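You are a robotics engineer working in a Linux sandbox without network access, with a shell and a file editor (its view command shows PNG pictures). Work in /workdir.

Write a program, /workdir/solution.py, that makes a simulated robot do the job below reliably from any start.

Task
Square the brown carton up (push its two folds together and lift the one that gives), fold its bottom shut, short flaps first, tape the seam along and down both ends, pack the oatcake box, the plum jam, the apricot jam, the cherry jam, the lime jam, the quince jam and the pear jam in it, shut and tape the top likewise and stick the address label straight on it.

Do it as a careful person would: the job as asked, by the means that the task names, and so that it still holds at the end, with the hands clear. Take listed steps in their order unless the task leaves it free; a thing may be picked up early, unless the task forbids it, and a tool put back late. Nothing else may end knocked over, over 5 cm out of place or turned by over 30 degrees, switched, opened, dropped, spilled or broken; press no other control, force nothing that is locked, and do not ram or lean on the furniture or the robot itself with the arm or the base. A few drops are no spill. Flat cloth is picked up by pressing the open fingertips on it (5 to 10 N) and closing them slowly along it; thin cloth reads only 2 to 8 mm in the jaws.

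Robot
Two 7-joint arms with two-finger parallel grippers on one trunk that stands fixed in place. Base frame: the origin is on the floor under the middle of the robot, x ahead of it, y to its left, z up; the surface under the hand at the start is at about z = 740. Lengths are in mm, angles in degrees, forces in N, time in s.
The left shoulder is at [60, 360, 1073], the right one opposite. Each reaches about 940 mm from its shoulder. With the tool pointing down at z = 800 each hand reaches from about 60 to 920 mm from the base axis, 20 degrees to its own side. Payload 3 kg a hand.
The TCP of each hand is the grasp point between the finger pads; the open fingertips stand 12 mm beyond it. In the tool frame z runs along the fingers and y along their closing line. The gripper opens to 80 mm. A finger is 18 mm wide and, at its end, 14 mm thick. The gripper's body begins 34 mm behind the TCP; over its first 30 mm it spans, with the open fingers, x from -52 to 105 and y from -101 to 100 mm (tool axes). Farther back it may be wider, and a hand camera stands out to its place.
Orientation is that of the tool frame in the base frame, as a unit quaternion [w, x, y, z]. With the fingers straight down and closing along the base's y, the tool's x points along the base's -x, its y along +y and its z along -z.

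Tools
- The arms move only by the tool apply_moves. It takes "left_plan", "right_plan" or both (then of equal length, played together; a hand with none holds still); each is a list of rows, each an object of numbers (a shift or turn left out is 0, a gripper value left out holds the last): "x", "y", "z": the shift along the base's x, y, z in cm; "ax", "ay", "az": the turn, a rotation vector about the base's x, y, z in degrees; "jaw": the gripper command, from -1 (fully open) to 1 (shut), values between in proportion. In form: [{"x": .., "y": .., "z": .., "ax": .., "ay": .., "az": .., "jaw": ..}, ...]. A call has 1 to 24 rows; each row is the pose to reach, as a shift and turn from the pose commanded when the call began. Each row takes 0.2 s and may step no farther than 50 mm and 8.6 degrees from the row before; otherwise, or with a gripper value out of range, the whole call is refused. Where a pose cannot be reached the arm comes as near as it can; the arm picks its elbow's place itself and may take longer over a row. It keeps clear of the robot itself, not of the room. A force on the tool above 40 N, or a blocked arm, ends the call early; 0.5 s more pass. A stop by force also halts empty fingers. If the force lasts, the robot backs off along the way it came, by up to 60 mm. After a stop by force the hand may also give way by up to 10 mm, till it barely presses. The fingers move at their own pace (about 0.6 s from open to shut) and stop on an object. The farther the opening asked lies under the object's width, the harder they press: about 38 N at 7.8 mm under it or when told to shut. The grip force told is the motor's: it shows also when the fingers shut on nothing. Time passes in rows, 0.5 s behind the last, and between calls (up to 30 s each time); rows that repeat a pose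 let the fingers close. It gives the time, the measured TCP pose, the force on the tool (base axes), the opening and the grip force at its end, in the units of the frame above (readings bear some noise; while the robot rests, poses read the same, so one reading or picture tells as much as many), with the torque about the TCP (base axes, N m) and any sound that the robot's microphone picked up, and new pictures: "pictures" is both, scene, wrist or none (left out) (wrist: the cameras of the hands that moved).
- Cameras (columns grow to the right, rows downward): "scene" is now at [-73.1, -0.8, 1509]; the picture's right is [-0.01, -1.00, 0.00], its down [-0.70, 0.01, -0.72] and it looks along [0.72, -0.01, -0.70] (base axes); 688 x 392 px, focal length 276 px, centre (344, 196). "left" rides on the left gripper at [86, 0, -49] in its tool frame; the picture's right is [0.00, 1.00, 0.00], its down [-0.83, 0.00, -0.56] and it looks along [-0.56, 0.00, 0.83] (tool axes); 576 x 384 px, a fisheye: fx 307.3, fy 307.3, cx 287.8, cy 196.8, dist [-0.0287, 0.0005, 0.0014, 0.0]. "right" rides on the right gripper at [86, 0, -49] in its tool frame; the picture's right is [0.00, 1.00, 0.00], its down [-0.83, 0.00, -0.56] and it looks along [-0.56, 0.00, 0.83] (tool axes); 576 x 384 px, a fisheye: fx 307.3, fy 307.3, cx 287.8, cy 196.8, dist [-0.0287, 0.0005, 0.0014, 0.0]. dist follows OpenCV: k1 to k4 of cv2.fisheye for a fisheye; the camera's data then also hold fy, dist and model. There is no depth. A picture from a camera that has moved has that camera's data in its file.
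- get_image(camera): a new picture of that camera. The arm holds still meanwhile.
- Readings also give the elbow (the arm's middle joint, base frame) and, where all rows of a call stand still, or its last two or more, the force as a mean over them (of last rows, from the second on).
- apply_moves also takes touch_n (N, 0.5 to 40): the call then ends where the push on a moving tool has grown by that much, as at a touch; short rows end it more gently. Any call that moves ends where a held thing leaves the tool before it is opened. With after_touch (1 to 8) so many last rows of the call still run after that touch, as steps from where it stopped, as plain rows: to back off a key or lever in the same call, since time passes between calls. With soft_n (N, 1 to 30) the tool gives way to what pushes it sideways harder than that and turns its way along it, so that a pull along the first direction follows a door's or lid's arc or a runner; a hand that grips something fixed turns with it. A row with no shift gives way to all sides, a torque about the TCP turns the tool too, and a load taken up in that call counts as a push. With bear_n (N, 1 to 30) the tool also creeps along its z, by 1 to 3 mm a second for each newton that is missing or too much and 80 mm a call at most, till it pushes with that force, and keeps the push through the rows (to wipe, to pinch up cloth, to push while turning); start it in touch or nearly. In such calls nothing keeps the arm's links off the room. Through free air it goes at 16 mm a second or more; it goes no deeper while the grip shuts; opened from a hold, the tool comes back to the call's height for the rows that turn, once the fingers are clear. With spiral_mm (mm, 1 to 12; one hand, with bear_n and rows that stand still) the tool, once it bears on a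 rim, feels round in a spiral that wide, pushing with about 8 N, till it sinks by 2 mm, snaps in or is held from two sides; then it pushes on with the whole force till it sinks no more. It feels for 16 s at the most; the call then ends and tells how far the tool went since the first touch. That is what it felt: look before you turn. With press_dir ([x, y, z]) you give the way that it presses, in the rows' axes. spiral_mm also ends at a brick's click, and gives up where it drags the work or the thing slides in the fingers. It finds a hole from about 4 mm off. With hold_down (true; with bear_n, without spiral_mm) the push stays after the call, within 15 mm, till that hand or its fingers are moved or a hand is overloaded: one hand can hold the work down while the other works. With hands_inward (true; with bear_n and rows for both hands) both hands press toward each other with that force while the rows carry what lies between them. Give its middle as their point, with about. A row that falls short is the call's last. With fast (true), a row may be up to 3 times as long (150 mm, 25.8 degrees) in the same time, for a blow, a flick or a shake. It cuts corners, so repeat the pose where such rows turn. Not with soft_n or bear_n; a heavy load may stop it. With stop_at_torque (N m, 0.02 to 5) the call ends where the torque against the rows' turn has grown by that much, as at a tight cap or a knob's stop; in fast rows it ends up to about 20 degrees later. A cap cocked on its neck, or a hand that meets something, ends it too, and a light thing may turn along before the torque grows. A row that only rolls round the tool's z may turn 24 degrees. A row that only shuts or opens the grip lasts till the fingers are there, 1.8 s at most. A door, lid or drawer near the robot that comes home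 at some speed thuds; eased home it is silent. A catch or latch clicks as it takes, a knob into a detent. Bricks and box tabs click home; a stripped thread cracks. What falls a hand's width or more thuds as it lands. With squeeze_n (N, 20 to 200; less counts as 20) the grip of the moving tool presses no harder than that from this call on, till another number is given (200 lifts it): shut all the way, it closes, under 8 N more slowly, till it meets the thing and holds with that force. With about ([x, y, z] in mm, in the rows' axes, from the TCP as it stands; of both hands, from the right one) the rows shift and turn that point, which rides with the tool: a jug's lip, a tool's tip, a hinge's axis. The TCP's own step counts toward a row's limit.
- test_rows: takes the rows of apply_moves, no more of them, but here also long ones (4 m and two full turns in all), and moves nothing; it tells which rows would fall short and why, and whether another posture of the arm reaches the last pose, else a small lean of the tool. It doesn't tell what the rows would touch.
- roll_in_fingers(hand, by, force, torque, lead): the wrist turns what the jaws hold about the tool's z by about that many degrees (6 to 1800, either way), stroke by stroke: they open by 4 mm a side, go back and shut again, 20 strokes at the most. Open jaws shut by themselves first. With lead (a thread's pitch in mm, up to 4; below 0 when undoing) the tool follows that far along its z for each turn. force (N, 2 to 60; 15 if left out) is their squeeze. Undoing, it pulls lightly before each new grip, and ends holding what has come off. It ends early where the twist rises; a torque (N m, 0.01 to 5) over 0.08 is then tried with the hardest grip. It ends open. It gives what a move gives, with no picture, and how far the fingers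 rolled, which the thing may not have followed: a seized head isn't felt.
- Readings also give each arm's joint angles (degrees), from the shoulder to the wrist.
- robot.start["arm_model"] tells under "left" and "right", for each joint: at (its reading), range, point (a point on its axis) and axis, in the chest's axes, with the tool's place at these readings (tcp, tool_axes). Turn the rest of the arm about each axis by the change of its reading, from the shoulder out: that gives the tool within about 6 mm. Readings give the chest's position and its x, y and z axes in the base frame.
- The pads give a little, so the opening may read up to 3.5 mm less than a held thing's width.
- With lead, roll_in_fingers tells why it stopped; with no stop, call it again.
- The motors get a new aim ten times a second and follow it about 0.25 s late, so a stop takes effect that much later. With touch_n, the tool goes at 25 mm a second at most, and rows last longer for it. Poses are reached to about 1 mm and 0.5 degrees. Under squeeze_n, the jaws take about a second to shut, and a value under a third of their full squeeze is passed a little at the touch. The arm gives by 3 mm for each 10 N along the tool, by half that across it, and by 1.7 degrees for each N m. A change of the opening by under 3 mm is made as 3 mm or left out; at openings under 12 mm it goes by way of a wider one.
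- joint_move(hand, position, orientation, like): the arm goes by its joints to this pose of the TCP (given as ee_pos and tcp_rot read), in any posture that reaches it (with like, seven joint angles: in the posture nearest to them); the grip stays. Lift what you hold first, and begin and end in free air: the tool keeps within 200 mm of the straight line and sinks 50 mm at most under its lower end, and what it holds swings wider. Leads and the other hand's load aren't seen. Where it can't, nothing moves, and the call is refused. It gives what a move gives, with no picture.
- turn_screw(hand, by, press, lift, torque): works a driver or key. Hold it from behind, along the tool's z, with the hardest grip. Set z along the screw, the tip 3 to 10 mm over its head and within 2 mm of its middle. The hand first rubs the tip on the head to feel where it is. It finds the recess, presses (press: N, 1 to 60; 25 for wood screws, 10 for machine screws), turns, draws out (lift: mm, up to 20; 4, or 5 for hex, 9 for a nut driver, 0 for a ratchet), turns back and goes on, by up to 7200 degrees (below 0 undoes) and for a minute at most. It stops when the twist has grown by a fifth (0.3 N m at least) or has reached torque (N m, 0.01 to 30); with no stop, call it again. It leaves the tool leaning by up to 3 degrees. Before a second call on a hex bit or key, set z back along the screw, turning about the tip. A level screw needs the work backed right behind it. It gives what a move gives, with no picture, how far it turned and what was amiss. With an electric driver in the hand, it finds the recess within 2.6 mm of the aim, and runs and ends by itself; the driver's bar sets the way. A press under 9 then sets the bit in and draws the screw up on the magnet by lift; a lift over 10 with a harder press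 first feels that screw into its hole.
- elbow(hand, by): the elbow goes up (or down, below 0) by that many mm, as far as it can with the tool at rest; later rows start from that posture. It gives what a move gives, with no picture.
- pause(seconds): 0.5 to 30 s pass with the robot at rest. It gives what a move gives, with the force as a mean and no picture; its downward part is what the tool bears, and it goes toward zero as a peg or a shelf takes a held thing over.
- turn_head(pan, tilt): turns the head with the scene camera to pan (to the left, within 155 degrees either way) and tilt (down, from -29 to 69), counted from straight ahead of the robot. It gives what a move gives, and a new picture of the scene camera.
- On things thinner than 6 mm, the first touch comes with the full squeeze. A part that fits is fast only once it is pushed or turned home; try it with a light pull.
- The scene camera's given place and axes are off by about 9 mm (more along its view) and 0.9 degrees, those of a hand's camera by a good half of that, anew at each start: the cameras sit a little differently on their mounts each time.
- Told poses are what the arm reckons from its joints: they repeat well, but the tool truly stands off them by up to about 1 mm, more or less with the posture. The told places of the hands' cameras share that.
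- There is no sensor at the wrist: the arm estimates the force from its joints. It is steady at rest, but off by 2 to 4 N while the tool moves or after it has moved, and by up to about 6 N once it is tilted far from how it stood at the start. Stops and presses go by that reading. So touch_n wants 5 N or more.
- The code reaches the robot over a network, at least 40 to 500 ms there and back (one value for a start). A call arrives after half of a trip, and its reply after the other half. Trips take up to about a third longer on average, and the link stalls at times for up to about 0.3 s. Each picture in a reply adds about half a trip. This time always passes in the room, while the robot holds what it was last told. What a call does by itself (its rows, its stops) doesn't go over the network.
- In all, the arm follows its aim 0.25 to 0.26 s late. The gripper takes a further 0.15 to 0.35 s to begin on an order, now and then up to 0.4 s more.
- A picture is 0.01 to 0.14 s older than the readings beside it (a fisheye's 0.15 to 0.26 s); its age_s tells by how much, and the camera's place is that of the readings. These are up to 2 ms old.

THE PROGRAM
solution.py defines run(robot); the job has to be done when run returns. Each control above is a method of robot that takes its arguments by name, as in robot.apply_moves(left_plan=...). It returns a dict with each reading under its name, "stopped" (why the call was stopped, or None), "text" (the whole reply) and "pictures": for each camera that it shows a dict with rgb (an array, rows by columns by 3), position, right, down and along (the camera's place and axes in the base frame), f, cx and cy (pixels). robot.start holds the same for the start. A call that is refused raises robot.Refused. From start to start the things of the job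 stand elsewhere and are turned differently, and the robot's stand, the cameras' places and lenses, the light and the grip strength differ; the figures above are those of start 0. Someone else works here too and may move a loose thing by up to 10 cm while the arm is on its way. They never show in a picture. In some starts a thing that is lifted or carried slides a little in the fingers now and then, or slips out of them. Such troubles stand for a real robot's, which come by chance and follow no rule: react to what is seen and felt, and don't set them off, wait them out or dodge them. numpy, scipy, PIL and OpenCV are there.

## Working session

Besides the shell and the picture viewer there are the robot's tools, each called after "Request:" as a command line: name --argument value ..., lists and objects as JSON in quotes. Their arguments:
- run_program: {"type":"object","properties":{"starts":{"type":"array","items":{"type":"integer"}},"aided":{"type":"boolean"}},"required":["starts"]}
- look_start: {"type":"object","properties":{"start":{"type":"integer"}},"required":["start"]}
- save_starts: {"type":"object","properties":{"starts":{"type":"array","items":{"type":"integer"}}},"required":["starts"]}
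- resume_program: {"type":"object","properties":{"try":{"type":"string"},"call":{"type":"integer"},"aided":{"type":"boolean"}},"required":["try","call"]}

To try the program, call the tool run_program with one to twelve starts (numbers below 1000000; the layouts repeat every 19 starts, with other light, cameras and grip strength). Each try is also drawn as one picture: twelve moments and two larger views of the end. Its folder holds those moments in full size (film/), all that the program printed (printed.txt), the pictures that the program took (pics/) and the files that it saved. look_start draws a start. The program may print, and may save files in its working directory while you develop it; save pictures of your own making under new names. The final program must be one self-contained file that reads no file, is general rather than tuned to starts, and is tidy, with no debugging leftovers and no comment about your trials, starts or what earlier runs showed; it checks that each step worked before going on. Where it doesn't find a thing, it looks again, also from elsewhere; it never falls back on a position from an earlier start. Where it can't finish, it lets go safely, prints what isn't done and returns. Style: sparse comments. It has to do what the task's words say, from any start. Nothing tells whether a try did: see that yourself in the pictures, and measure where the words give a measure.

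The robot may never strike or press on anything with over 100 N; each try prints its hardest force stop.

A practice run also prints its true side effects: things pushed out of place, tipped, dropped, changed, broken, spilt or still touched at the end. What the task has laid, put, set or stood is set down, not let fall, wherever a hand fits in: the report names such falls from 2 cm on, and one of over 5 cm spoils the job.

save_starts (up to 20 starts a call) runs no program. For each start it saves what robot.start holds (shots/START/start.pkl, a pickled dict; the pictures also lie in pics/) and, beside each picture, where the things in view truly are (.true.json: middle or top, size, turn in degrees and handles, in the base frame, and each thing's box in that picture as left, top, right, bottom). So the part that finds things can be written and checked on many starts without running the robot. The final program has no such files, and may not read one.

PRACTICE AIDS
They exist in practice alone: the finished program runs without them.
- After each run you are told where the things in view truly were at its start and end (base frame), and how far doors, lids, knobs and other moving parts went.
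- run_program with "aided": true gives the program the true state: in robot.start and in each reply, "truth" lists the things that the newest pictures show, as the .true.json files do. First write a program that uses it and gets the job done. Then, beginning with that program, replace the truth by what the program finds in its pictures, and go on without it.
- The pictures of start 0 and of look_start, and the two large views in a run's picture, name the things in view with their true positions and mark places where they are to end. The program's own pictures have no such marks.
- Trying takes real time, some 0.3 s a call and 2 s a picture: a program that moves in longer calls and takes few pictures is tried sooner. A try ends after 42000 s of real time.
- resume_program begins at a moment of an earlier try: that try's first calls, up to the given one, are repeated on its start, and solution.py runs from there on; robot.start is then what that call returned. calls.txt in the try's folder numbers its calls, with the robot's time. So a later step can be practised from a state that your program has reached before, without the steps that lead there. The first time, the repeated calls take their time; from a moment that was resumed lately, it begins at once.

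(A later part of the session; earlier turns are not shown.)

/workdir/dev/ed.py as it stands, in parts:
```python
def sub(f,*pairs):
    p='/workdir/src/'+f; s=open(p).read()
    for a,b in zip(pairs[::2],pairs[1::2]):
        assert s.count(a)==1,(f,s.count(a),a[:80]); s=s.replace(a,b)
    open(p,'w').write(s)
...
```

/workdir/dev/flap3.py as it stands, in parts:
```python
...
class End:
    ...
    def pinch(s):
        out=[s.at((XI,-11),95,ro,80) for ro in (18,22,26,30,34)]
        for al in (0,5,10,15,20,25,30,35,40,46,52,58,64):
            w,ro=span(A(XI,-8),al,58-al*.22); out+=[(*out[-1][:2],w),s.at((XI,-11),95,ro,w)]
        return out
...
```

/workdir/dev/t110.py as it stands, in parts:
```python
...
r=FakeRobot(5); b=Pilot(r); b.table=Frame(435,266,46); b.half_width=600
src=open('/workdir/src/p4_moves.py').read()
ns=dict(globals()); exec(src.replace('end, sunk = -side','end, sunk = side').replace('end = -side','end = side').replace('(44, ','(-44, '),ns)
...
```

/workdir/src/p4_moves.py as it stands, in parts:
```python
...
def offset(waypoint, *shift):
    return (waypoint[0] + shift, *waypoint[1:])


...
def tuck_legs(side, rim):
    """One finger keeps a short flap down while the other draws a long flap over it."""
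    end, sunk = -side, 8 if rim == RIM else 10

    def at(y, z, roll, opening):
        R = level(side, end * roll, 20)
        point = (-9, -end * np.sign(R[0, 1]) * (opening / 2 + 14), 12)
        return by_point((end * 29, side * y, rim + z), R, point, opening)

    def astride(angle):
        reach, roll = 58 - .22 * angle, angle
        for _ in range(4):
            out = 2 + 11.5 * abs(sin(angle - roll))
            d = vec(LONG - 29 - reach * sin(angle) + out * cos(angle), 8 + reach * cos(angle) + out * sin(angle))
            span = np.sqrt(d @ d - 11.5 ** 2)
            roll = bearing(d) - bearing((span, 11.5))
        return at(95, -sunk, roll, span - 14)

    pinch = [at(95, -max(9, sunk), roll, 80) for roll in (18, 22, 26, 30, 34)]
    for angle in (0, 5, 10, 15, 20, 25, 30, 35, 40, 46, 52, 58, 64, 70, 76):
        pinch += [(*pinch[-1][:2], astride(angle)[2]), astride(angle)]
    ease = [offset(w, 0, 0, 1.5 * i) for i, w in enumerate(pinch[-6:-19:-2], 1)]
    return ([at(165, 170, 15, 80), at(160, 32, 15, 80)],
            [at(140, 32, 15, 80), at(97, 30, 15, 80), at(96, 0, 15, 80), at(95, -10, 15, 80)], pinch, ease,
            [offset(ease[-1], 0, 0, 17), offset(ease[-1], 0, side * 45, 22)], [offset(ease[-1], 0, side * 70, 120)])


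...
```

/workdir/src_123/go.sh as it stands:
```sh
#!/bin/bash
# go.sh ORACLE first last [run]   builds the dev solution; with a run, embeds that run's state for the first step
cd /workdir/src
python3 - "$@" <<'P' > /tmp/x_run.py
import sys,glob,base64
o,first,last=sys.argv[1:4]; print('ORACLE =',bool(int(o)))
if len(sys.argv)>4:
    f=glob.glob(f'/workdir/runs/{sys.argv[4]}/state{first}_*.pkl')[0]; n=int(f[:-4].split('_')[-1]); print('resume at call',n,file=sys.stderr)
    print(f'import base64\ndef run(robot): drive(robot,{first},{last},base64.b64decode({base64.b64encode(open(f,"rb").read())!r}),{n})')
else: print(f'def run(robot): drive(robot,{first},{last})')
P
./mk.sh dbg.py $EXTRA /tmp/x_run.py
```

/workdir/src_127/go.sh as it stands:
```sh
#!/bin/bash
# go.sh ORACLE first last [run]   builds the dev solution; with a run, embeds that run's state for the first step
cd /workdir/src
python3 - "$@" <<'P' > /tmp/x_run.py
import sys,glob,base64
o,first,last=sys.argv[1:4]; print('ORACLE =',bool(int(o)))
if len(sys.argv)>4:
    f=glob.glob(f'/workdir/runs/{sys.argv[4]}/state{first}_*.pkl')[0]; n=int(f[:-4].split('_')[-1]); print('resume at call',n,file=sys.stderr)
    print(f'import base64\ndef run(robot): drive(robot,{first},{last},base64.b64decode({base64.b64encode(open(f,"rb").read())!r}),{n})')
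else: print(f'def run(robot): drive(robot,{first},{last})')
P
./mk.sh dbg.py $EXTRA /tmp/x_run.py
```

```bash
cd /workdir/dev; cat > e.py <<'E'
from ed import *
sub('p4_moves.py',"ease = [offset(w, 0, 0, 1.5 * i) for i, w in enumerate(pinch[-6:-19:-2], 1)]",
"ease = [offset(w, 0, 0, max(3, 1.5 * i)) for i, w in enumerate(pinch[-1:] + pinch[-6:-19:-2])]")
E
python3 e.py; A=1 N=40 OMP_NUM_THREADS=1 python3 fake.py 5 0; cd ../src; ./go.sh 0 0 99
```

```text
5: t=1874 calls=708 jm=23 moved=8 longJM 403 left pack:725>stow:739>put:282>travel:143
    longJM 434 left stick_label:788>lay_label:772>travel:143
    longJM 609 left stand_at:109>travel:143
0: t=1130 calls=408 jm=10 moved=6 
```

```bash
cd /workdir; tail -5 solution.py | cut -c1-200; grep -n "ease = " solution.py; grep -n "wait" solution.py | head; ls runs | tail -5
```

```text
        m=s.margin_along(h,[frame.pose(*w) for w in p])
        if m<10 and hasattr(s.robot,'say'): s.robot.say('MARGIN',h,round(m),'>'.join(x.name for x in traceback.extract_stack()[-4:-1]))
Pilot.travel=travel
ORACLE = False
def run(robot): drive(robot,0,99)
995:    ease = [offset(w, 0, 0, max(3, 1.5 * i)) for i, w in enumerate(pinch[-1:] + pinch[-6:-19:-2])]
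1010:def hold_legs(side, rim, wait):
1011:    """Both fingers of one hand press the long flaps shut. Then it lets the tape gun pass, waiting that far beyond
1021:    aside = (vec(wait, side * 410, top + 300), R)
1024:            [(*offset(shut[-1], 0, side * 30, 48)[:2], 80), (vec(wait / 3, side * 270, top + 150), crosswise(side, 20)), aside],
1292:    taping_posture, wait = vec(61, 4, -42, 139, -156, 53, -4), -45
1713:        waiting = sum(self.hand_for(t.frame) == hand and t.gap(keep_free).min() < 18 for t in self.loose())
1715:        left = {f: capacity(spots, f.origin, waiting) for f in merits}
1720:        for count in range(waiting, -1, -1):
1885:        near, shut, ease, aside, back, lower, stay, rise, leave = self.begin(hold_legs, rim, self.wait, hands=[LEFT])
2046:    taping_posture, wait = None, 120
137_start81
138_start100
138_start119
138_start138
138_start62
```

Request:
run_program --starts '[100,138,176,195]' --aided true

```text
start 100: the program ran to its end; ended at 1822 s after 849 calls; force stops 1, the hardest at 40 N; side effects: none; picture: runs/139_start100/film.png
truly, at the start (base frame, mm): oatcake box middle [323.0, 628.0, 770.0], turned 107.0 degrees; brown carton inside top [558.0, 540.0, 828.0], turned -50.0 degrees; plum jam middle [411.0, 362.0, 772.0], turned -14.0 degrees; apricot jam middle [291.0, 507.0, 772.0], turned 135.0 degrees; cherry jam middle [255.0, 766.0, 772.0], turned 53.0 degrees; lime jam middle [709.0, 136.0, 772.0], turned 39.0 degrees; quince jam middle [807.0, 29.0, 772.0], turned 22.0 degrees; pear jam middle [735.0, 278.0, 772.0], turned -35.0 degrees; address label middle [444.0, 736.0, 815.0], turned -50.0 degrees; brown carton left bottom flap middle [500.0, 538.0, 749.0], turned to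 0.0 degrees (shut 90.0, open 0.0); brown carton front bottom flap middle [520.0, 508.0, 742.0], turned to 0.0 degrees (shut 90.0, open 0.0); label feeder middle [464.0, 753.0, 777.0], turned -50.0 degrees; brown carton left wall middle [570.0, 595.0, 749.0], turned to 2.0 degrees (shut 90.0, open 0.0); brown carton left top flap middle [639.0, 653.0, 749.0], turned to 0.0 degrees (shut 90.0, open 0.0); brown carton right bottom flap middle [654.0, 353.0, 745.0], turned to -0.0 degrees (shut 90.0, open 0.0); brown carton front top flap middle [664.0, 628.0, 742.0], turned to 0.0 degrees (shut 90.0, open 0.0)
truly, at the end (base frame, mm): brown carton middle [518.0, 254.0, 792.0], turned 128.0 degrees; address label middle [552.0, 276.0, 845.0], turned -142.0 degrees; brown carton left top flap middle [634.0, 245.0, 839.0], turned to 89.7 degrees (shut 90.0, open 0.0); brown carton left wall middle [661.0, 211.0, 792.0], turned to 89.9 degrees (shut 90.0, open 0.0); brown carton front top flap middle [552.0, 281.0, 843.0], turned to 90.0 degrees (shut 90.0, open 0.0); brown carton back top flap middle [621.0, 334.0, 843.0], turned to 89.9 degrees (shut 90.0, open 0.0); label feeder middle [463.0, 753.0, 777.0], turned -50.0 degrees; brown carton right wall middle [512.0, 404.0, 792.0], turned to 89.9 degrees (shut 90.0, open 0.0); brown carton right top flap middle [538.0, 369.0, 839.0], turned to 89.7 degrees (shut 90.0, open 0.0); brown carton back wall middle [655.0, 360.0, 792.0], turned to 90.1 degrees (shut 90.0, open 0.0)
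truly, parts that move: brown carton left bottom flap turns from 90 (shut) to 0 (open) degrees: 0 at the start, 0 to 100.4 on the way, 89.7 at the end; brown carton front bottom flap turns from 90 (shut) to 0 (open) degrees: 0 at the start, 0 to 90.1 on the way, 90 at the end; brown carton left wall turns from 90 (shut) to 0 (open) degrees: 2 at the start, 2 to 134.8 on the way, 89.9 at the end; brown carton left top flap turns from 90 (shut) to 0 (open) degrees: 0 at the start, -111.5 to 100.8 on the way, 89.7 at the end; brown carton right bottom flap turns from 90 (shut) to 0 (open) degrees: -0 at the start, -0.1 to 101.9 on the way, 89.7 at the end; brown carton front top flap turns from 90 (shut) to 0 (open) degrees: 0 at the start, -38.8 to 90 on the way, 90 at the end; brown carton back bottom flap turns from 90 (shut) to 0 (open) degrees: 0 at the start, 0 to 90 on the way, 90 at the end; brown carton right wall turns from 90 (shut) to 0 (open) degrees: 2 at the start, 2 to 134.8 on the way, 89.9 at the end
done 844 2519

start 138: the program ran to its end; ended at 1943 s after 875 calls; force stops 0; side effects: none; picture: runs/139_start138/film.png
truly, at the start (base frame, mm): brown carton middle [592.0, 568.0, 742.0], turned -50.0 degrees; oatcake box middle [323.0, 628.0, 770.0], turned 107.0 degrees; brown carton inside top [558.0, 540.0, 828.0], turned -50.0 degrees; plum jam middle [411.0, 362.0, 772.0], turned -14.0 degrees; apricot jam middle [291.0, 507.0, 772.0], turned 135.0 degrees; cherry jam middle [255.0, 766.0, 772.0], turned 53.0 degrees; lime jam middle [709.0, 136.0, 772.0], turned 39.0 degrees; quince jam middle [807.0, 29.0, 772.0], turned 22.0 degrees; pear jam middle [735.0, 278.0, 772.0], turned -35.0 degrees; address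 label middle [444.0, 736.0, 815.0], turned -50.0 degrees; brown carton left bottom flap middle [500.0, 538.0, 749.0], turned to 0.0 degrees (shut 90.0, open 0.0); brown carton front bottom flap middle [520.0, 508.0, 742.0], turned to 0.0 degrees (shut 90.0, open 0.0); label feeder middle [464.0, 753.0, 777.0], turned -50.0 degrees; brown carton left wall middle [570.0, 595.0, 749.0], turned to 2.0 degrees (shut 90.0, open 0.0); brown carton left top flap middle [639.0, 653.0, 749.0], turned to 0.0 degrees (shut 90.0, open 0.0); brown carton front top flap middle [664.0, 628.0, 742.0], turned to 0.0 degrees (shut 90.0, open 0.0)
truly, at the end (base frame, mm): brown carton middle [516.0, 259.0, 792.0], turned 128.0 degrees; address label middle [550.0, 286.0, 845.0], turned -141.0 degrees; brown carton left top flap middle [633.0, 252.0, 839.0], turned to 89.8 degrees (shut 90.0, open 0.0); brown carton left wall middle [660.0, 218.0, 792.0], turned to 89.9 degrees (shut 90.0, open 0.0); brown carton front top flap middle [550.0, 286.0, 843.0], turned to 90.1 degrees (shut 90.0, open 0.0); brown carton back top flap middle [619.0, 340.0, 843.0], turned to 90.1 degrees (shut 90.0, open 0.0); label feeder middle [464.0, 753.0, 777.0], turned -50.0 degrees; brown carton right wall middle [509.0, 409.0, 792.0], turned to 89.9 degrees (shut 90.0, open 0.0); brown carton right top flap middle [536.0, 375.0, 839.0], turned to 89.8 degrees (shut 90.0, open 0.0); brown carton back wall middle [652.0, 367.0, 792.0], turned to 90.1 degrees (shut 90.0, open 0.0)
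truly, parts that move: brown carton left bottom flap turns from 90 (shut) to 0 (open) degrees: 0 at the start, 0 to 100.7 on the way, 89.7 at the end; brown carton front bottom flap turns from 90 (shut) to 0 (open) degrees: 0 at the start, 0 to 90 on the way, 90 at the end; brown carton left wall turns from 90 (shut) to 0 (open) degrees: 2 at the start, 2 to 134.8 on the way, 89.9 at the end; brown carton left top flap turns from 90 (shut) to 0 (open) degrees: 0 at the start, -111.5 to 100.7 on the way, 89.8 at the end; brown carton front top flap turns from 90 (shut) to 0 (open) degrees: 0 at the start, -39.1 to 90.1 on the way, 90.1 at the end; brown carton right bottom flap turns from 90 (shut) to 0 (open) degrees: -0 at the start, -0.1 to 101.3 on the way, 89.7 at the end; brown carton back bottom flap turns from 90 (shut) to 0 (open) degrees: 0 at the start, 0 to 90 on the way, 90 at the end; brown carton right wall turns from 90 (shut) to 0 (open) degrees: 2 at the start, 2 to 134.8 on the way, 89.9 at the end
done 870 2580

start 176: the program ran to its end; ended at 2170 s after 958 calls; force stops 1, the hardest at 43 N; side effects: parcel gun is still touched; picture: runs/139_start176/film.png
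truly, at the start (base frame, mm): oatcake box middle [323.0, 628.0, 770.0], turned 107.0 degrees; brown carton inside top [558.0, 540.0, 828.0], turned -50.0 degrees; plum jam middle [411.0, 362.0, 772.0], turned -14.0 degrees; apricot jam middle [291.0, 507.0, 772.0], turned 135.0 degrees; cherry jam middle [255.0, 766.0, 772.0], turned 53.0 degrees; lime jam middle [709.0, 136.0, 772.0], turned 39.0 degrees; quince jam middle [807.0, 29.0, 772.0], turned 22.0 degrees; pear jam middle [735.0, 278.0, 772.0], turned -35.0 degrees; address label middle [444.0, 736.0, 815.0], turned -50.0 degrees; brown carton left bottom flap middle [500.0, 538.0, 749.0], turned to 0.0 degrees (shut 90.0, open 0.0); brown carton front bottom flap middle [520.0, 508.0, 742.0], turned to 0.0 degrees (shut 90.0, open 0.0); brown carton back bottom flap middle [629.0, 378.0, 752.0], turned to 0.0 degrees (shut 90.0, open 0.0); brown carton left wall middle [570.0, 595.0, 749.0], turned to 2.0 degrees (shut 90.0, open 0.0); brown carton right bottom flap middle [654.0, 353.0, 745.0], turned to -0.0 degrees (shut 90.0, open 0.0)
truly, at the end (base frame, mm): brown carton middle [563.0, 156.0, 792.0], turned 131.0 degrees; address label middle [444.0, 736.0, 815.0], turned -50.0 degrees; blue tape gun middle [687.0, 85.0, 1179.0], turned -134.0 degrees; brown carton back top flap middle [661.0, 242.0, 843.0], turned to 90.2 degrees (shut 90.0, open 0.0); brown carton right top flap middle [576.0, 273.0, 839.0], turned to 89.9 degrees (shut 90.0, open 0.0); brown carton front top flap middle [595.0, 185.0, 843.0], turned to 90.2 degrees (shut 90.0, open 0.0); brown carton back wall middle [694.0, 271.0, 792.0], turned to 90.1 degrees (shut 90.0, open 0.0); brown carton left top flap middle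 [680.0, 154.0, 839.0], turned to 89.9 degrees (shut 90.0, open 0.0); brown carton right wall middle [548.0, 305.0, 792.0], turned to 89.9 degrees (shut 90.0, open 0.0); brown carton left wall middle [709.0, 122.0, 792.0], turned to 89.9 degrees (shut 90.0, open 0.0)
truly, parts that move: brown carton left bottom flap turns from 90 (shut) to 0 (open) degrees: 0 at the start, 0 to 100.5 on the way, 89.7 at the end; brown carton front bottom flap turns from 90 (shut) to 0 (open) degrees: 0 at the start, 0 to 90.3 on the way, 90 at the end; brown carton back bottom flap turns from 90 (shut) to 0 (open) degrees: 0 at the start, 0 to 90 on the way, 90 at the end; brown carton left wall turns from 90 (shut) to 0 (open) degrees: 2 at the start, 2 to 134.9 on the way, 89.9 at the end; brown carton right bottom flap turns from 90 (shut) to 0 (open) degrees: -0 at the start, -0 to 101.4 on the way, 89.7 at the end; brown carton back wall turns from 90 (shut) to 0 (open) degrees: 178 at the start, 45.1 to 178 on the way, 90.1 at the end; brown carton back top flap turns from 90 (shut) to 0 (open) degrees: 0 at the start, -42.4 to 90.3 on the way, 90.2 at the end; brown carton left top flap turns from 90 (shut) to 0 (open) degrees: 0 at the start, -111.5 to 100.4 on the way, 89.9 at the end
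FAIL 11 taping the top 949 <lambda>:2026>tape:2126>tape:1849>run_tape:1883>handle:1555>get_ready:1874>travel:2240>travel:802>require:36 NoWay('the arm takes no safe posture')

start 195: the program ran to its end; ended at 1845 s after 839 calls; force stops 0; side effects: none; picture: runs/139_start195/film.png
truly, at the start (base frame, mm): oatcake box middle [323.0, 628.0, 770.0], turned 107.0 degrees; brown carton inside top [558.0, 540.0, 828.0], turned -50.0 degrees; plum jam middle [411.0, 362.0, 772.0], turned -14.0 degrees; apricot jam middle [291.0, 507.0, 772.0], turned 135.0 degrees; cherry jam middle [255.0, 766.0, 772.0], turned 53.0 degrees; lime jam middle [709.0, 136.0, 772.0], turned 39.0 degrees; quince jam middle [807.0, 29.0, 772.0], turned 22.0 degrees; pear jam middle [735.0, 278.0, 772.0], turned -35.0 degrees; address label middle [444.0, 736.0, 815.0], turned -50.0 degrees; brown carton left bottom flap middle [500.0, 538.0, 749.0], turned to 0.0 degrees (shut 90.0, open 0.0); brown carton front bottom flap middle [520.0, 508.0, 742.0], turned to 0.0 degrees (shut 90.0, open 0.0); brown carton left wall middle [570.0, 595.0, 749.0], turned to 2.0 degrees (shut 90.0, open 0.0); label feeder middle [464.0, 753.0, 777.0], turned -50.0 degrees; brown carton back bottom flap middle [629.0, 378.0, 752.0], turned to 0.0 degrees (shut 90.0, open 0.0); brown carton left top flap middle [639.0, 653.0, 749.0], turned to 0.0 degrees (shut 90.0, open 0.0); brown carton right bottom flap middle [654.0, 353.0, 745.0], turned to -0.0 degrees (shut 90.0, open 0.0)
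truly, at the end (base frame, mm): brown carton middle [516.0, 252.0, 792.0], turned 128.0 degrees; address label middle [552.0, 274.0, 845.0], turned -142.0 degrees; brown carton left top flap middle [633.0, 243.0, 839.0], turned to 89.9 degrees (shut 90.0, open 0.0); brown carton left wall middle [659.0, 209.0, 792.0], turned to 89.9 degrees (shut 90.0, open 0.0); brown carton front top flap middle [550.0, 279.0, 843.0], turned to 90.2 degrees (shut 90.0, open 0.0); brown carton back top flap middle [619.0, 332.0, 843.0], turned to 90.1 degrees (shut 90.0, open 0.0); label feeder middle [464.0, 753.0, 777.0], turned -50.0 degrees; brown carton right wall middle [510.0, 402.0, 792.0], turned to 89.9 degrees (shut 90.0, open 0.0); brown carton right top flap middle [536.0, 368.0, 839.0], turned to 89.9 degrees (shut 90.0, open 0.0); brown carton back wall middle [653.0, 359.0, 792.0], turned to 90.1 degrees (shut 90.0, open 0.0)
truly, parts that move: brown carton left bottom flap turns from 90 (shut) to 0 (open) degrees: 0 at the start, 0 to 100.6 on the way, 89.7 at the end; brown carton front bottom flap turns from 90 (shut) to 0 (open) degrees: 0 at the start, 0 to 90.1 on the way, 90 at the end; brown carton left wall turns from 90 (shut) to 0 (open) degrees: 2 at the start, 2 to 135 on the way, 89.9 at the end; brown carton back bottom flap turns from 90 (shut) to 0 (open) degrees: 0 at the start, 0 to 90 on the way, 90 at the end; brown carton left top flap turns from 90 (shut) to 0 (open) degrees: 0 at the start, -112.4 to 101.2 on the way, 89.9 at the end; brown carton right bottom flap turns from 90 (shut) to 0 (open) degrees: -0 at the start, -0.1 to 101.4 on the way, 89.7 at the end; brown carton front top flap turns from 90 (shut) to 0 (open) degrees: 0 at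 the start, -39.3 to 90.3 on the way, 90.2 at the end; brown carton right wall turns from 90 (shut) to 0 (open) degrees: 2 at the start, 2 to 135 on the way, 89.9 at the end
done 839 2540
```

```bash
cd /workdir; python3 - <<'E'
import json,glob
for run in '139_start100','139_start138','139_start176','139_start195':
    print(run)
    for x in map(json.loads,open(f'runs/{run}/log.jsonl')):
        if x.get('stopped') and 'feel' not in x.get('where',''): print('  ',x['n'],x['tag'],x['where'][-70:],x['stopped'][:120],x['left_contact_force'],x['right_contact_force'])
E
python3 dev/lg.py 139_start176 'CARTON|STEP|FAIL|MARGIN|tape_gaps|TAPE|gaps' | cut -c1-220 | tail -42
```

```text
139_start100
   212 squaring the carton square:1753>open_out:1778>play:249 stopped in row 8 (left hand): the force on the tool changed by as much as was asked; the commanded pose now lies on the  [1.9, -0.6, 2.4] [0.5, -2.6, -2.9]
   774 sticking the label on stick_label:1996>peel_label:1970>grip:283>play:249 stopped in row 1 (left hand): the force on the tool passed its limit at 40 N (the readings are from after the stop); the [0.3, 1.7, -0.3] [0.8, -1.4, -1.7]
139_start138
   248 squaring the carton square:1753>open_out:1778>play:249 stopped in row 7 (left hand): the force on the tool changed by as much as was asked; the commanded pose now lies on the  [-0.1, -1.8, 2.4] [-2.0, -1.4, 0.0]
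   285 shutting the bottom shut:1826>perform:1742>play:249 stopped in row 14 (right hand): the held thing left the tool; the commanded pose is now the measured one [-3.7, -2.3, 7.4] [1.5, -0.5, 6.5]
139_start176
   235 squaring the carton square:1753>open_out:1778>play:249 stopped in row 11 (left hand): the force on the tool changed by as much as was asked; the commanded pose now lies on the [-2.2, 0.0, 2.8] [-0.1, 2.5, 1.7]
   272 shutting the bottom shut:1826>perform:1742>play:249 stopped in row 17 (right hand): the held thing left the tool; the commanded pose is now the measured one [-2.6, -4.4, 7.6] [1.4, 2.4, 8.4]
   676 packing >stow:1940>fetch:1663>pick:2061>pick:1467>take:1484>shift:279>play:249 stopped in row 5 (left hand): the held thing left the tool; the commanded pose is now the measured one [-0.5, 0.1, -1.8] [-0.6, -0.4, 0.8]
   744 shutting the top shut:1829>perform:1742>play:249 stopped in row 13 (left hand): the force on the tool passed its limit at 43 N (the readings are from after the stop); th [-0.1, 0.6, -1.3] [0.8, 0.4, 1.1]
   766 shutting the top shut:1826>perform:1742>play:249 stopped in row 18 (right hand): the held thing left the tool; the commanded pose is now the measured one [-4.5, -2.4, 7.6] [2.2, 2.5, 7.6]
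139_start195
   228 squaring the carton square:1753>open_out:1778>play:249 stopped in row 8 (left hand): the force on the tool changed by as much as was asked; the commanded pose now lies on the  [1.5, -2.3, 2.3] [2.3, -0.5, -0.2]
   607 shutting the top shut:1826>perform:1742>play:249 stopped in row 12 (right hand): the held thing left the tool; the commanded pose is now the measured one [-5.5, -2.3, 7.4] [3.4, 0.2, 5.7]
201 STEP 3 squaring the carton wall 458
241 CARTON lying 2 guess (585.2, 324.1, 196.1) [85] got (586.2, 321.9, 197.7) [78] 0.67 true (587.0, 319.0, -163.3) [78] [78.3]
241 STEP 4 standing it bottom up wall 575
246 MARGIN left 1 <lambda>>tumble>begin
254 STEP 5 shutting the bottom wall 628
258 CARTON bottom 2 guess (565.8, 280.5, 20.7) [0, 0, 0, 0] got (570.2, 282.5, 20.7) [2, 0, -2, 0] 0.74 true (569.5, 282.0, -159.6) [0, 0, 0, 0] [90.8]
266 CARTON bottom 2 guess (570.2, 282.5, 20.7) [50, 50, -2, 0] got (570.8, 283.2, 21.7) [48, 48, -2, 0] 0.71 true (570.0, 282.5, -158.8) [50, 51, 0, 0] [89.8]
282 CARTON bottom 2 guess (570.8, 283.2, 21.7) [85, 85, 33, 33] got (569.2, 283.0, 20.6) [84, 84, 31, 33] 0.77 true (568.5, 282.5, -160.1) [86, 85, 32, 31] [90.0]
291 CARTON bottom 2 guess (569.2, 283.0, 20.6) [87, 87, 44, 44] got (570.4, 284.3, 20.3) [87, 84, 44, 44] 0.78 true (569.5, 283.5, -160.1) [87, 87, 43, 43] [89.9]
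291 STEP 6 taping the bottom wall 741
309 CARTON bottom 2 guess (587.7, 257.0, 41.7) [87, 87, 44, 44] got (572.7, 242.1, 41.7) [86, 86, 46, 42] 0.75 true (572.0, 241.5, -138.8) [87, 87, 42, 42] [89.9]
327 CARTON bottom 2 guess (626.2, 213.6, 41.7) [87, 87, 44, 44] got (625.9, 211.8, 41.1) [87, 87, 46, 42] 0.69 true (625.5, 211.5, -138.7) [87, 87, 42, 42] [89.9]
365 MARGIN right 9 run_tape>handle>get_ready
423 CARTON bottom 2 guess (625.9, 211.8, 41.1) [90, 90, 90, 90] got (629.2, 204.1, 45.3) [88, 92, 88, 90] 0.71 true (628.0, 204.0, -134.3) [90, 90, 90, 90] [89.9]
425 MARGIN right 9 slide>tumble>begin
439 CARTON bottom 2 guess (626.2, 213.6, 41.7) [88, 92, 88, 90] got (619.8, 205.9, 42.1) [120, 104, 88, 90] 0.7 true (619.5, 205.5, -138.7) [90, 90, 90, 90] [89.9]
455 CARTON bottom 2 guess (626.2, 213.6, 41.7) [88, 92, 88, 90] got (625.9, 211.8, 42.1) [88, 88, 88, 90] 0.69 true (626.0, 211.0, -138.3) [90, 90, 90, 90] [89.9]
480 MARGIN right 5 run_tape>handle>get_ready
538 CARTON bottom 2 guess (625.9, 211.8, 42.1) [90, 90, 90, 90] got (628.8, 203.7, 46.9) [100, 126, 86, 90] 0.7 true (628.0, 202.5, -133.2) [90, 90, 90, 90] [89.9]
540 MARGIN right 9 slide>tumble>begin
552 CARTON bottom 2 guess (565.8, 280.5, 20.7) [90, 90, 90, 90] got (554.6, 275.0, 21.4) [94, 95, 84, 86] 0.73 true (554.0, 275.0, -159.3) [90, 90, 90, 90] [89.9]
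566 CARTON bottom 2 guess (565.8, 280.5, 20.7) [90, 90, 90, 90] got (554.3, 274.8, 21.3) [68, 70, 90, 90] 0.72 true (554.5, 275.0, -159.1) [90, 90, 90, 90] [89.9]
566 STEP 7 turning it over wall 1712
576 STEP 8 spreading the top flaps wall 1757
581 CARTON top 2 guess (565.8, 280.5, 20.7) [0, 0, 0, 0] got (566.0, 280.1, 20.7) [0, 2, 0, -2] 0.71 true (565.5, 280.0, -159.6) [0, 0, 0, 0] [89.9]
589 CARTON top 2 guess (566.0, 280.1, 20.7) [-58, -58, 0, -2] got (565.3, 280.7, 20.8) [-58, -58, 0, -2] 0.68 true (565.0, 280.0, -159.3) [-58, -58, 0, 0] [89.9]
597 CARTON top 2 guess (565.3, 280.7, 20.8) [-58, -58, -18, -18] got (564.0, 281.8, 17.6) [-58, -58, -18, -18] 0.65 true (564.0, 280.5, -162.8) [-58, -58, -17, -19] [89.9]
597 STEP 9 packing wall 1802
691 MARGIN left 9 <lambda>>stow>put
730 MARGIN left 7 <lambda>>stow>put
737 STEP 10 shutting the top wall 2184
741 CARTON top 2 guess (564.0, 281.8, 17.6) [-58, -58, -18, -18] got (564.4, 280.7, 17.5) [-58, -58, -20, -14] 0.62 true (564.5, 280.5, -163.1) [-58, -58, -17, -19] [89.9]
751 CARTON top 2 guess (564.4, 280.7, 17.5) [50, 50, -20, -14] got (564.0, 281.8, 17.1) [-30, -24, -20, -14] 0.65 true (564.5, 280.5, -163.1) [-27, -29, -17, -19] [89.9]
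760 CARTON top 2 guess (564.0, 281.8, 17.1) [50, 50, -20, -14] got (564.1, 281.4, 17.5) [44, 40, -20, -16] 0.66 true (564.5, 280.5, -163.1) [44, 47, -17, -19] [89.9]
774 CARTON top 2 guess (564.1, 281.4, 17.5) [85, 85, 33, 33] got (564.0, 280.6, 16.9) [84, 85, 30, 33] 0.77 true (564.0, 280.5, -163.3) [86, 85, 33, 30] [89.9]
783 CARTON top 2 guess (564.0, 280.6, 16.9) [87, 87, 44, 44] got (564.3, 281.1, 16.9) [86, 84, 44, 44] 0.8 true (564.0, 280.5, -163.3) [87, 87, 43, 43] [89.9]
783 STEP 11 taping the top wall 2330
805 CARTON top 2 guess (587.7, 257.0, 41.7) [87, 87, 44, 44] got (591.4, 256.5, 41.8) [86, 86, 44, 44] 0.76 true (590.5, 257.5, -138.7) [87, 87, 43, 43] [89.9]
823 CARTON top 2 guess (626.2, 213.6, 41.7) [87, 87, 44, 44] got (628.5, 214.0, 41.7) [86, 86, 44, 44] 0.75 true (628.0, 213.5, -138.8) [87, 87, 43, 43] [89.9]
854 MARGIN right -2 run_tape>handle>get_ready
914 CARTON top 2 guess (628.5, 214.0, 41.7) [90, 90, 90, 90] got (629.0, 212.8, 41.8) [88, 94, 86, 86] 0.78 true (628.5, 213.5, -138.7) [90, 90, 90, 90] [89.9]
949 FAIL <lambda>:2026>tape:2126>tape:1849>run_tape:1883>handle:1555>get_ready:1874>travel:2240>travel:802>require:36 NoWay('the arm takes no safe posture')
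```

View /workdir/runs/139_start176/film.png

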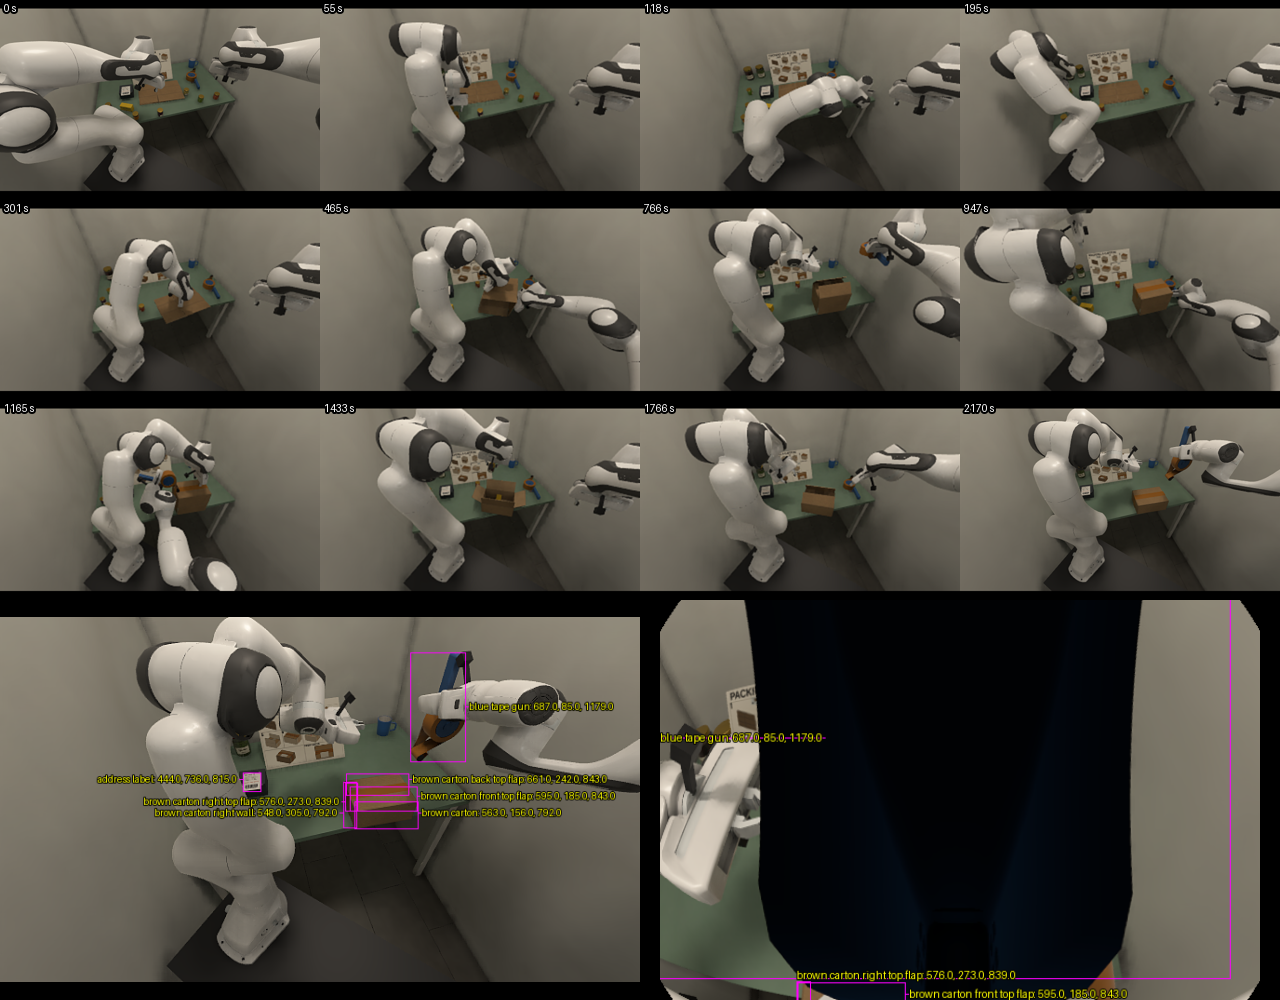

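```bash
cd /workdir; python3 dev/lg.py 139_start176 846 958 | cut -c1-200; ls runs/139_start176/pics | tail -30; grep -n "def tape_gaps" -A25 src/p5_carton.py; grep -n "def taping_legs" -A45 src/p4_moves.py
```

```text
846 apply take:1475>grip:283>play:249 l[460 400 1030]F[1 0 -1]w80 r[797 0 770]F[2 0 3]w22 
847 apply take:1484>shift:279>play:249 l[460 400 1030]F[1 0 -1]w80 r[797 0 857]F[0 3 -4]w22 
848 apply travel:2240>travel:797>play:249 l[564 364 1059]F[-1 -1 -2]w0 r[797 -1 857]F[0 0 -2]w22 
849 apply travel:2240>travel:797>play:249 l[654 332 1085]F[0 -1 -4]w0 r[797 -1 857]F[-1 0 -4]w22 
850 apply set_out:807>change_posture:836>play:249 l[655 332 1085]F[-1 -1 -4]w0 r[763 60 1077]F[0 1 -4]w22 
851 apply set_out:807>change_posture:836>play:249 l[655 332 1085]F[-1 -1 -4]w0 r[676 98 1219]F[0 3 -4]w22 
852 apply set_out:807>change_posture:841>play:249 l[654 332 1085]F[-1 -1 -4]w0 r[676 98 1219]F[0 3 -3]w22 
853 joint set_out:807>change_posture:845>reposture:307 l[655 332 1085]F[-1 -1 -4]w0 r[677 97 1220]F[1 2 -3]w22 
854 apply travel:2240>travel:797>play:249 l[654 332 1085]F[-1 -1 -4]w0 r[676 97 1220]F[0 2 -3]w22 
854 MARGIN right -2 run_tape>handle>get_ready
855 apply handle:1555>get_ready:1876>play:249 l[761 212 1085]F[-1 -1 -4]w0 r[676 98 1220]F[-1 3 -4]w22 
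856 apply handle:1555>get_ready:1877>play:249 l[687 147 1084]F[1 0 -4]w0 r[675 97 1220]F[-1 2 -3]w22 
857 apply handle:1555>get_ready:1878>play:249 l[577 304 1084]F[0 -3 -4]w0 r[676 97 1220]F[-1 2 -3]w22 
858 apply handle:1555>get_ready:1880>play:249 l[578 304 1084]F[0 -2 -4]w0 r[795 26 1080]F[-1 1 -3]w22 
859 apply set_out:807>change_posture:836>play:249 l[561 280 992]F[1 -2 -2]w0 r[795 26 1080]F[-1 3 -2]w22 
860 apply set_out:807>change_posture:836>play:249 l[584 264 967]F[-1 0 -3]w0 r[795 26 1080]F[0 2 -2]w22 
861 apply set_out:807>change_posture:841>play:249 l[583 265 966]F[0 0 -2]w80 r[795 26 1080]F[0 2 -2]w22 
862 joint set_out:807>change_posture:845>reposture:307 l[583 265 966]F[0 0 -2]w80 r[795 26 1080]F[0 2 -2]w22 
863 apply travel:2240>travel:797>play:249 l[584 264 967]F[0 0 -2]w80 r[795 26 1080]F[0 2 -2]w22 
864 apply tape:1849>run_tape:1886>play:249 l[584 264 915]F[0 -1 -2]w80 r[794 26 1080]F[-2 2 -4]w22 
865 apply tape:1849>run_tape:1887>play:249 l[584 265 860]F[0 0 7]w40 r[795 26 1080]F[-1 2 -4]w22 
866 apply tape:1849>run_tape:1889>play:249 l[584 265 859]F[0 0 6]w40 r[794 26 955]F[0 3 -4]w22 
867 apply tape:1849>run_tape:1891>play:249 l[584 265 859]F[0 0 6]w40 r[773 51 955]F[2 -2 -2]w22 heard: rip
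868 apply tape:1849>run_tape:1892>play:249 l[584 265 859]F[0 0 6]w40 r[783 40 1010]F[-1 3 -3]w22 
869 apply tape:1849>run_tape:1892>play:249 l[584 265 859]F[0 0 6]w40 r[740 88 1033]F[0 2 -4]w22 
870 apply press:301>shift:279>play:249 l[584 265 859]F[0 0 6]w40 r[740 88 1031]F[0 1 -4]w22 
871 apply press:301>shift:279>play:249 l[584 265 859]F[1 0 6]w40 r[740 88 1031]F[1 1 1]w22 heard: snap, rip
872 apply press:301>shift:279>play:249 l[584 265 859]F[1 0 5]w40 r[740 88 1030]F[1 1 3]w22 
873 apply press:301>shift:279>play:249 l[584 265 858]F[1 0 5]w40 r[740 88 1030]F[1 1 3]w22 
874 apply press:301>shift:279>play:249 l[584 265 858]F[1 0 5]w40 r[740 87 1030]F[1 1 5]w22 
875 apply tape:1849>run_tape:1895>play:249 l[584 265 858]F[1 -1 5]w40 r[679 155 1032]F[1 1 5]w22 heard: rip, rip, rip
876 apply tape:1849>run_tape:1896>play:249 l[583 264 868]F[1 0 -3]w41 r[679 155 1032]F[-1 0 6]w22 
877 apply tape:1849>run_tape:1897>play:249 l[446 600 1146]F[-1 0 -1]w80 r[679 156 1032]F[0 1 6]w22 
878 apply tape:1849>run_tape:1898>play:249 l[445 600 1146]F[0 0 -1]w80 r[592 253 1040]F[0 0 9]w22 heard: rip, rip
879 apply tape:1849>run_tape:1898>play:249 l[446 600 1146]F[-1 0 -1]w80 r[505 352 1024]F[0 1 5]w22 heard: rip, rip
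880 apply tape:1849>run_tape:1898>play:249 l[446 600 1146]F[0 1 0]w80 r[449 414 958]F[-1 1 -2]w22 
881 apply tape:1849>run_tape:1899>play:249 l[654 185 1033]F[0 0 -1]w80 r[449 414 958]F[0 2 0]w22 
882 apply tape:1849>run_tape:1901>play:249 l[682 190 878]F[-1 0 -1]w80 r[449 414 958]F[0 0 -2]w22 
883 apply tape:1849>run_tape:1902>play:249 l[683 191 856]F[-1 1 6]w80 r[449 414 958]F[0 0 -2]w22 
884 apply tape:1849>run_tape:1903>play:249 l[683 191 856]F[-1 1 6]w80 r[438 426 929]F[-3 5 -4]w22 heard: rip
885 apply tape:1849>run_tape:1904>play:249 l[683 191 856]F[-1 0 6]w80 r[440 424 889]F[-4 4 -3]w23 heard: rip, snap, rip
886 apply tape:1849>run_tape:1905>play:249 l[683 191 856]F[0 1 6]w80 r[445 418 936]F[-2 -1 -3]w23 
887 apply tape:1849>run_tape:1906>play:249 l[572 224 1136]F[0 0 -1]w80 r[445 419 936]F[-1 2 -3]w23 
888 apply tape:1849>run_tape:1908>play:249 l[426 623 1165]F[0 0 0]w80 r[446 419 937]F[-1 1 -3]w23 
889 apply run_tape:1909>handle:1555>play:249 l[426 622 1165]F[0 1 -1]w80 r[708 125 1146]F[0 1 -3]w22 heard: snap
890 apply travel:2240>travel:797>play:249 l[426 622 1165]F[0 0 -1]w80 r[753 61 996]F[-1 2 -4]w22 
891 apply travel:2240>travel:797>play:249 l[426 622 1165]F[0 0 0]w80 r[794 1 857]F[-1 0 -4]w22 
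892 apply put:1497>feel:289>play:249 l[426 622 1165]F[1 0 0]w80 r[794 2 770]F[0 2 4]w22 
893 apply let_go:1506>grip:283>play:249 l[426 622 1165]F[1 0 0]w80 r[793 2 771]F[1 1 4]w36 
894 apply let_go:1509>shift:279>play:249 l[426 622 1165]F[1 0 0]w80 r[794 1 796]F[0 0 -1]w36 
895 apply let_go:1510>shift:279>play:249 l[426 622 1165]F[1 0 0]w80 r[795 1 859]F[0 2 1]w36 
896 apply set_out:807>change_posture:836>play:249 l[426 622 1165]F[1 1 -2]w80 r[727 -42 854]F[0 1 0]w36 
897 apply set_out:807>change_posture:841>play:249 l[426 622 1165]F[1 1 -1]w80 r[728 -42 854]F[0 1 1]w56 
898 joint set_out:807>change_posture:845>reposture:307 l[426 622 1165]F[2 0 -1]w80 r[728 -43 854]F[-1 1 -1]w56 
899 apply travel:2240>travel:797>play:249 l[425 622 1165]F[1 0 -1]w80 r[727 -42 814]F[1 1 2]w56 
900 apply pick:1459>glide:831>play:249 l[426 622 1165]F[1 -1 -1]w80 r[728 -44 920]F[0 1 -1]w56 
901 pause pick:1460>look:1303>rest:269 l[426 622 1165]F[1 -1 -1]w80 r[728 -43 920]F[1 0 -1]w56 
902 get_i pick:2061>pick:1460>look:1304  
902 REFIND tape gun True  moved 3.7 err [5.3 0.1 0.5]
903 apply pick:1467>take:1474>play:249 l[425 622 1165]F[0 0 -1]w80 r[729 -40 799]F[0 0 1]w56 
904 apply take:1475>feel:289>play:249 l[426 622 1165]F[0 0 -1]w80 r[729 -40 769]F[0 1 0]w56 
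905 apply take:1475>grip:283>play:249 l[426 622 1165]F[0 0 -1]w80 r[729 -40 769]F[-1 0 1]w22 
906 apply take:1484>shift:279>play:249 l[426 622 1165]F[0 0 -1]w80 r[729 -40 769]F[1 1 0]w22 
907 apply handle:1555>errand:1673>play:249 l[426 622 1165]F[0 0 -1]w80 r[820 17 769]F[-1 0 1]w22 
908 apply let_go:1506>grip:283>play:249 l[426 622 1165]F[0 0 -1]w80 r[820 17 769]F[0 -1 1]w36 
909 apply let_go:1509>shift:279>play:249 l[426 622 1165]F[0 0 -1]w80 r[820 18 799]F[1 0 0]w36 
910 apply let_go:1510>shift:279>play:249 l[426 622 1165]F[0 0 -1]w80 r[819 18 862]F[0 0 0]w36 
911 apply travel:2240>travel:797>play:249 l[462 401 1030]F[0 -1 -2]w80 r[709 -11 1030]F[-1 1 0]w80 
912 pause inspect:1407>look:1303>rest:269 l[462 401 1030]F[0 -1 -2]w80 r[709 -10 1030]F[0 1 0]w80 
913 get_i tape:1850>inspect:1407>look:1304  
914 get_i tape:1850>inspect:1407>look:1304  
914 CARTON top 2 guess (628.5, 214.0, 41.7) [90, 90, 90, 90] got (629.0, 212.8, 41.8) [88, 94, 86, 86] 0.78 true (628.5, 213.5, -138.7) [90, 90, 90, 90] [89.9]
915 apply travel:2240>travel:797>play:249 l[462 401 1030]F[0 -1 -2]w80 r[820 17 814]F[0 1 0]w56 
916 apply pick:1459>glide:831>play:249 l[462 401 1030]F[0 -2 -2]w80 r[819 17 920]F[0 2 0]w56 
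917 pause pick:1460>look:1303>rest:269 l[462 401 1030]F[0 -1 -2]w80 r[820 17 920]F[0 1 0]w56 
918 get_i pick:2061>pick:1460>look:1304  
918 REFIND tape gun True  moved 1.3 err [ 4.  -1.8 -0.2]
919 apply pick:1467>take:1474>play:249 l[462 401 1030]F[0 -1 -3]w80 r[820 15 800]F[-2 1 1]w56 
920 apply take:1475>feel:289>play:249 l[462 401 1030]F[0 -2 -3]w80 r[820 15 770]F[0 0 1]w56 
921 apply take:1475>grip:283>play:249 l[462 401 1030]F[0 -2 -3]w80 r[820 15 770]F[-1 0 1]w22 
922 apply take:1484>shift:279>play:249 l[462 401 1030]F[0 -2 -3]w80 r[820 15 770]F[2 1 1]w22 
923 apply handle:1555>errand:1673>play:249 l[462 401 1030]F[0 -1 -2]w80 r[736 -39 770]F[2 1 3]w22 
924 apply let_go:1506>grip:283>play:249 l[462 401 1030]F[0 -1 -3]w80 r[736 -39 769]F[0 1 0]w36 
925 apply let_go:1509>shift:279>play:249 l[462 401 1030]F[0 -2 -2]w80 r[736 -39 799]F[-1 1 -1]w36 
926 apply let_go:1510>shift:279>play:249 l[462 401 1030]F[0 -2 -3]w80 r[736 -39 862]F[-1 1 0]w36 
927 apply travel:2240>travel:797>play:249 l[462 401 1030]F[0 -1 -2]w80 r[804 6 817]F[0 2 2]w56 
928 apply pick:1459>glide:831>play:249 l[462 401 1030]F[0 -1 -2]w80 r[803 5 847]F[-1 -2 1]w56 
929 pause pick:1460>look:1303>rest:269 l[462 401 1030]F[0 -1 -2]w80 r[803 5 847]F[-1 -2 1]w56 
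930 get_i pick:2061>pick:1460>look:1304  
930 REFIND tape gun True  moved 0.8 err [ 3.6 -1.5 -0.1]
931 apply pick:1467>take:1474>play:249 l[462 401 1030]F[0 -1 -2]w80 r[804 4 799]F[0 2 2]w56 
932 apply take:1475>feel:289>play:249 l[462 401 1030]F[0 -1 -2]w80 r[804 4 771]F[0 1 3]w56 
933 apply take:1475>grip:283>play:249 l[462 401 1030]F[0 -1 -2]w80 r[803 4 770]F[0 1 4]w22 
934 apply take:1484>shift:279>play:249 l[462 401 1030]F[0 -1 -2]w80 r[804 4 858]F[0 0 -4]w22 
935 apply travel:2240>travel:797>play:249 l[566 364 1060]F[-1 -2 -3]w0 r[804 4 857]F[0 1 -4]w22 
936 apply travel:2240>travel:797>play:249 l[655 332 1085]F[0 -2 -4]w0 r[804 4 857]F[0 1 -4]w22 
937 apply set_out:807>change_posture:836>play:249 l[655 332 1085]F[1 -2 -4]w0 r[772 57 1115]F[0 0 -4]w22 
938 apply set_out:807>change_posture:836>play:249 l[655 332 1085]F[1 -2 -4]w0 r[676 97 1220]F[0 2 -3]w22 
939 apply set_out:807>change_posture:841>play:249 l[655 332 1085]F[1 -2 -4]w0 r[676 97 1220]F[0 2 -3]w22 
940 joint set_out:807>change_posture:845>reposture:307 l[655 332 1085]F[0 -2 -4]w0 r[676 97 1220]F[-1 4 -5]w22 
941 apply travel:2240>travel:797>play:249 l[655 332 1085]F[0 -2 -4]w0 r[676 98 1220]F[-1 2 -3]w22 
942 apply set_out:807>change_posture:836>play:249 l[655 332 1085]F[0 -2 -4]w0 r[676 98 1219]F[-1 2 -2]w22 
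943 apply set_out:807>change_posture:841>play:249 l[655 332 1085]F[1 -2 -4]w0 r[676 98 1219]F[-1 2 -2]w22 
944 joint set_out:807>change_posture:845>reposture:307 l[655 332 1085]F[1 -2 -4]w0 r[676 97 1219]F[-1 3 -3]w22 
945 apply travel:2240>travel:797>play:249 l[655 332 1085]F[0 -2 -4]w0 r[676 98 1220]F[0 2 -4]w22 
946 apply set_out:807>change_posture:836>play:249 l[655 332 1085]F[1 -2 -4]w0 r[676 98 1220]F[-1 2 -4]w22 
947 apply set_out:807>change_posture:841>play:249 l[655 332 1085]F[0 -2 -4]w0 r[676 98 1220]F[-1 2 -4]w22 
948 joint set_out:807>change_posture:845>reposture:307 l[655 332 1085]F[1 -2 -4]w0 r[677 97 1220]F[0 2 -4]w22 
949 apply travel:2240>travel:797>play:249 l[655 332 1085]F[1 -2 -4]w0 r[676 98 1220]F[1 3 -3]w22 
949 FAIL <lambda>:2026>tape:2126>tape:1849>run_tape:1883>handle:1555>get_ready:1874>travel:2240>travel:802>require:36 NoWay('the arm takes no safe posture')
950 get_i   
951 get_i   
845_left.json
845_left.png
846_right.json
846_right.png
854_left.json
854_left.png
855_right.json
855_right.png
859_left.json
859_left.png
876_left.json
876_left.png
877_right.json
877_right.png
895_left.json
895_left.png
896_right.json
896_right.png
904_right.json
904_right.png
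916_right.json
916_right.png
977_right.json
977_right.png
988_left.json
988_left.png
989_right.json
989_right.png
993_right.json
993_right.png
107:def tape_gaps(views, frame, top):
108-    """How many of some spots along the seam and down both ends are no more orange than the card beside them."""
109-    gaps = 0
110-    for view, side in zip(views, (1, -1)):
111-        spots = [(side * y, top) for y in (10, 35, 60, 85, 110)] + [(side * (SHORT + 2), top - z) for z in (10, 22, 34)]
112-        P = frame.points(np.array([[(x, y, z) for x in (-10, 0, 10, -50, -42, 42, 50)] for y, z in spots]))
113-        blueness = sample(view.colours[..., 1], view.project(P))
114-        gaps += int((np.median(blueness[:, 3:], 1) - np.median(blueness[:, :3], 1) < .1).sum())
115-    return gaps
116-
117-
206:def taping_legs(top, hold, first, last, short=0):
207-    """Rolls tape up the right wall, along the seam and down the left wall, and cuts it.
208-    The gun leans along each push, since the fingers bear little twist. A far lean is for a weak grip,
209-    which gives way, so the roller then keeps moving into the wall."""
210-    def at(y, z, lean):
211-        G = Rx(lean) @ GUN_UPRIGHT
212-        return vec(0, y, top + z) + G @ (vec(short, 0, 0) - ROLLER), G @ hold
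213-
214-    give = ramp(first, 36, 50)
215-    low = 6 * give - 55
216-    legs = ([(-165, 100, 8), (-165, 70, 18)], [(-165, low, first)], [(-142, low, first), (-130 - 2 * give, low, first)],
217-            [(3 * give - 130, -30, first), (5 * give - 130, 9 * give - 6, first), (-133, 7, first - 6), (-133, 12, 28),
218-             (-127, 15, 24), (-114, 15, 24), (-108, 12, 20), (-106, 12, 10)],
219-            [(-22, 12, 8)], [(30, 12.3, -20), (116, 12.3, -35), (118, 11.5, -66)],
220-            [(y, z, last) for y, z in ((124, 11), (129, 11), (136, 9), (141, 3), (142, -8), (137, -11), (131, -17))],
221-            [(129, -24, last), (129 - 4 * ramp(last, -66, -75), -57, last)],
222-            [(130, -57, -36), (170, -57, -45)], [(170, 100, -30), (-120, 120, -10)])
223-    return [[at(*w) for w in leg] for leg in legs]
224-
225-
```

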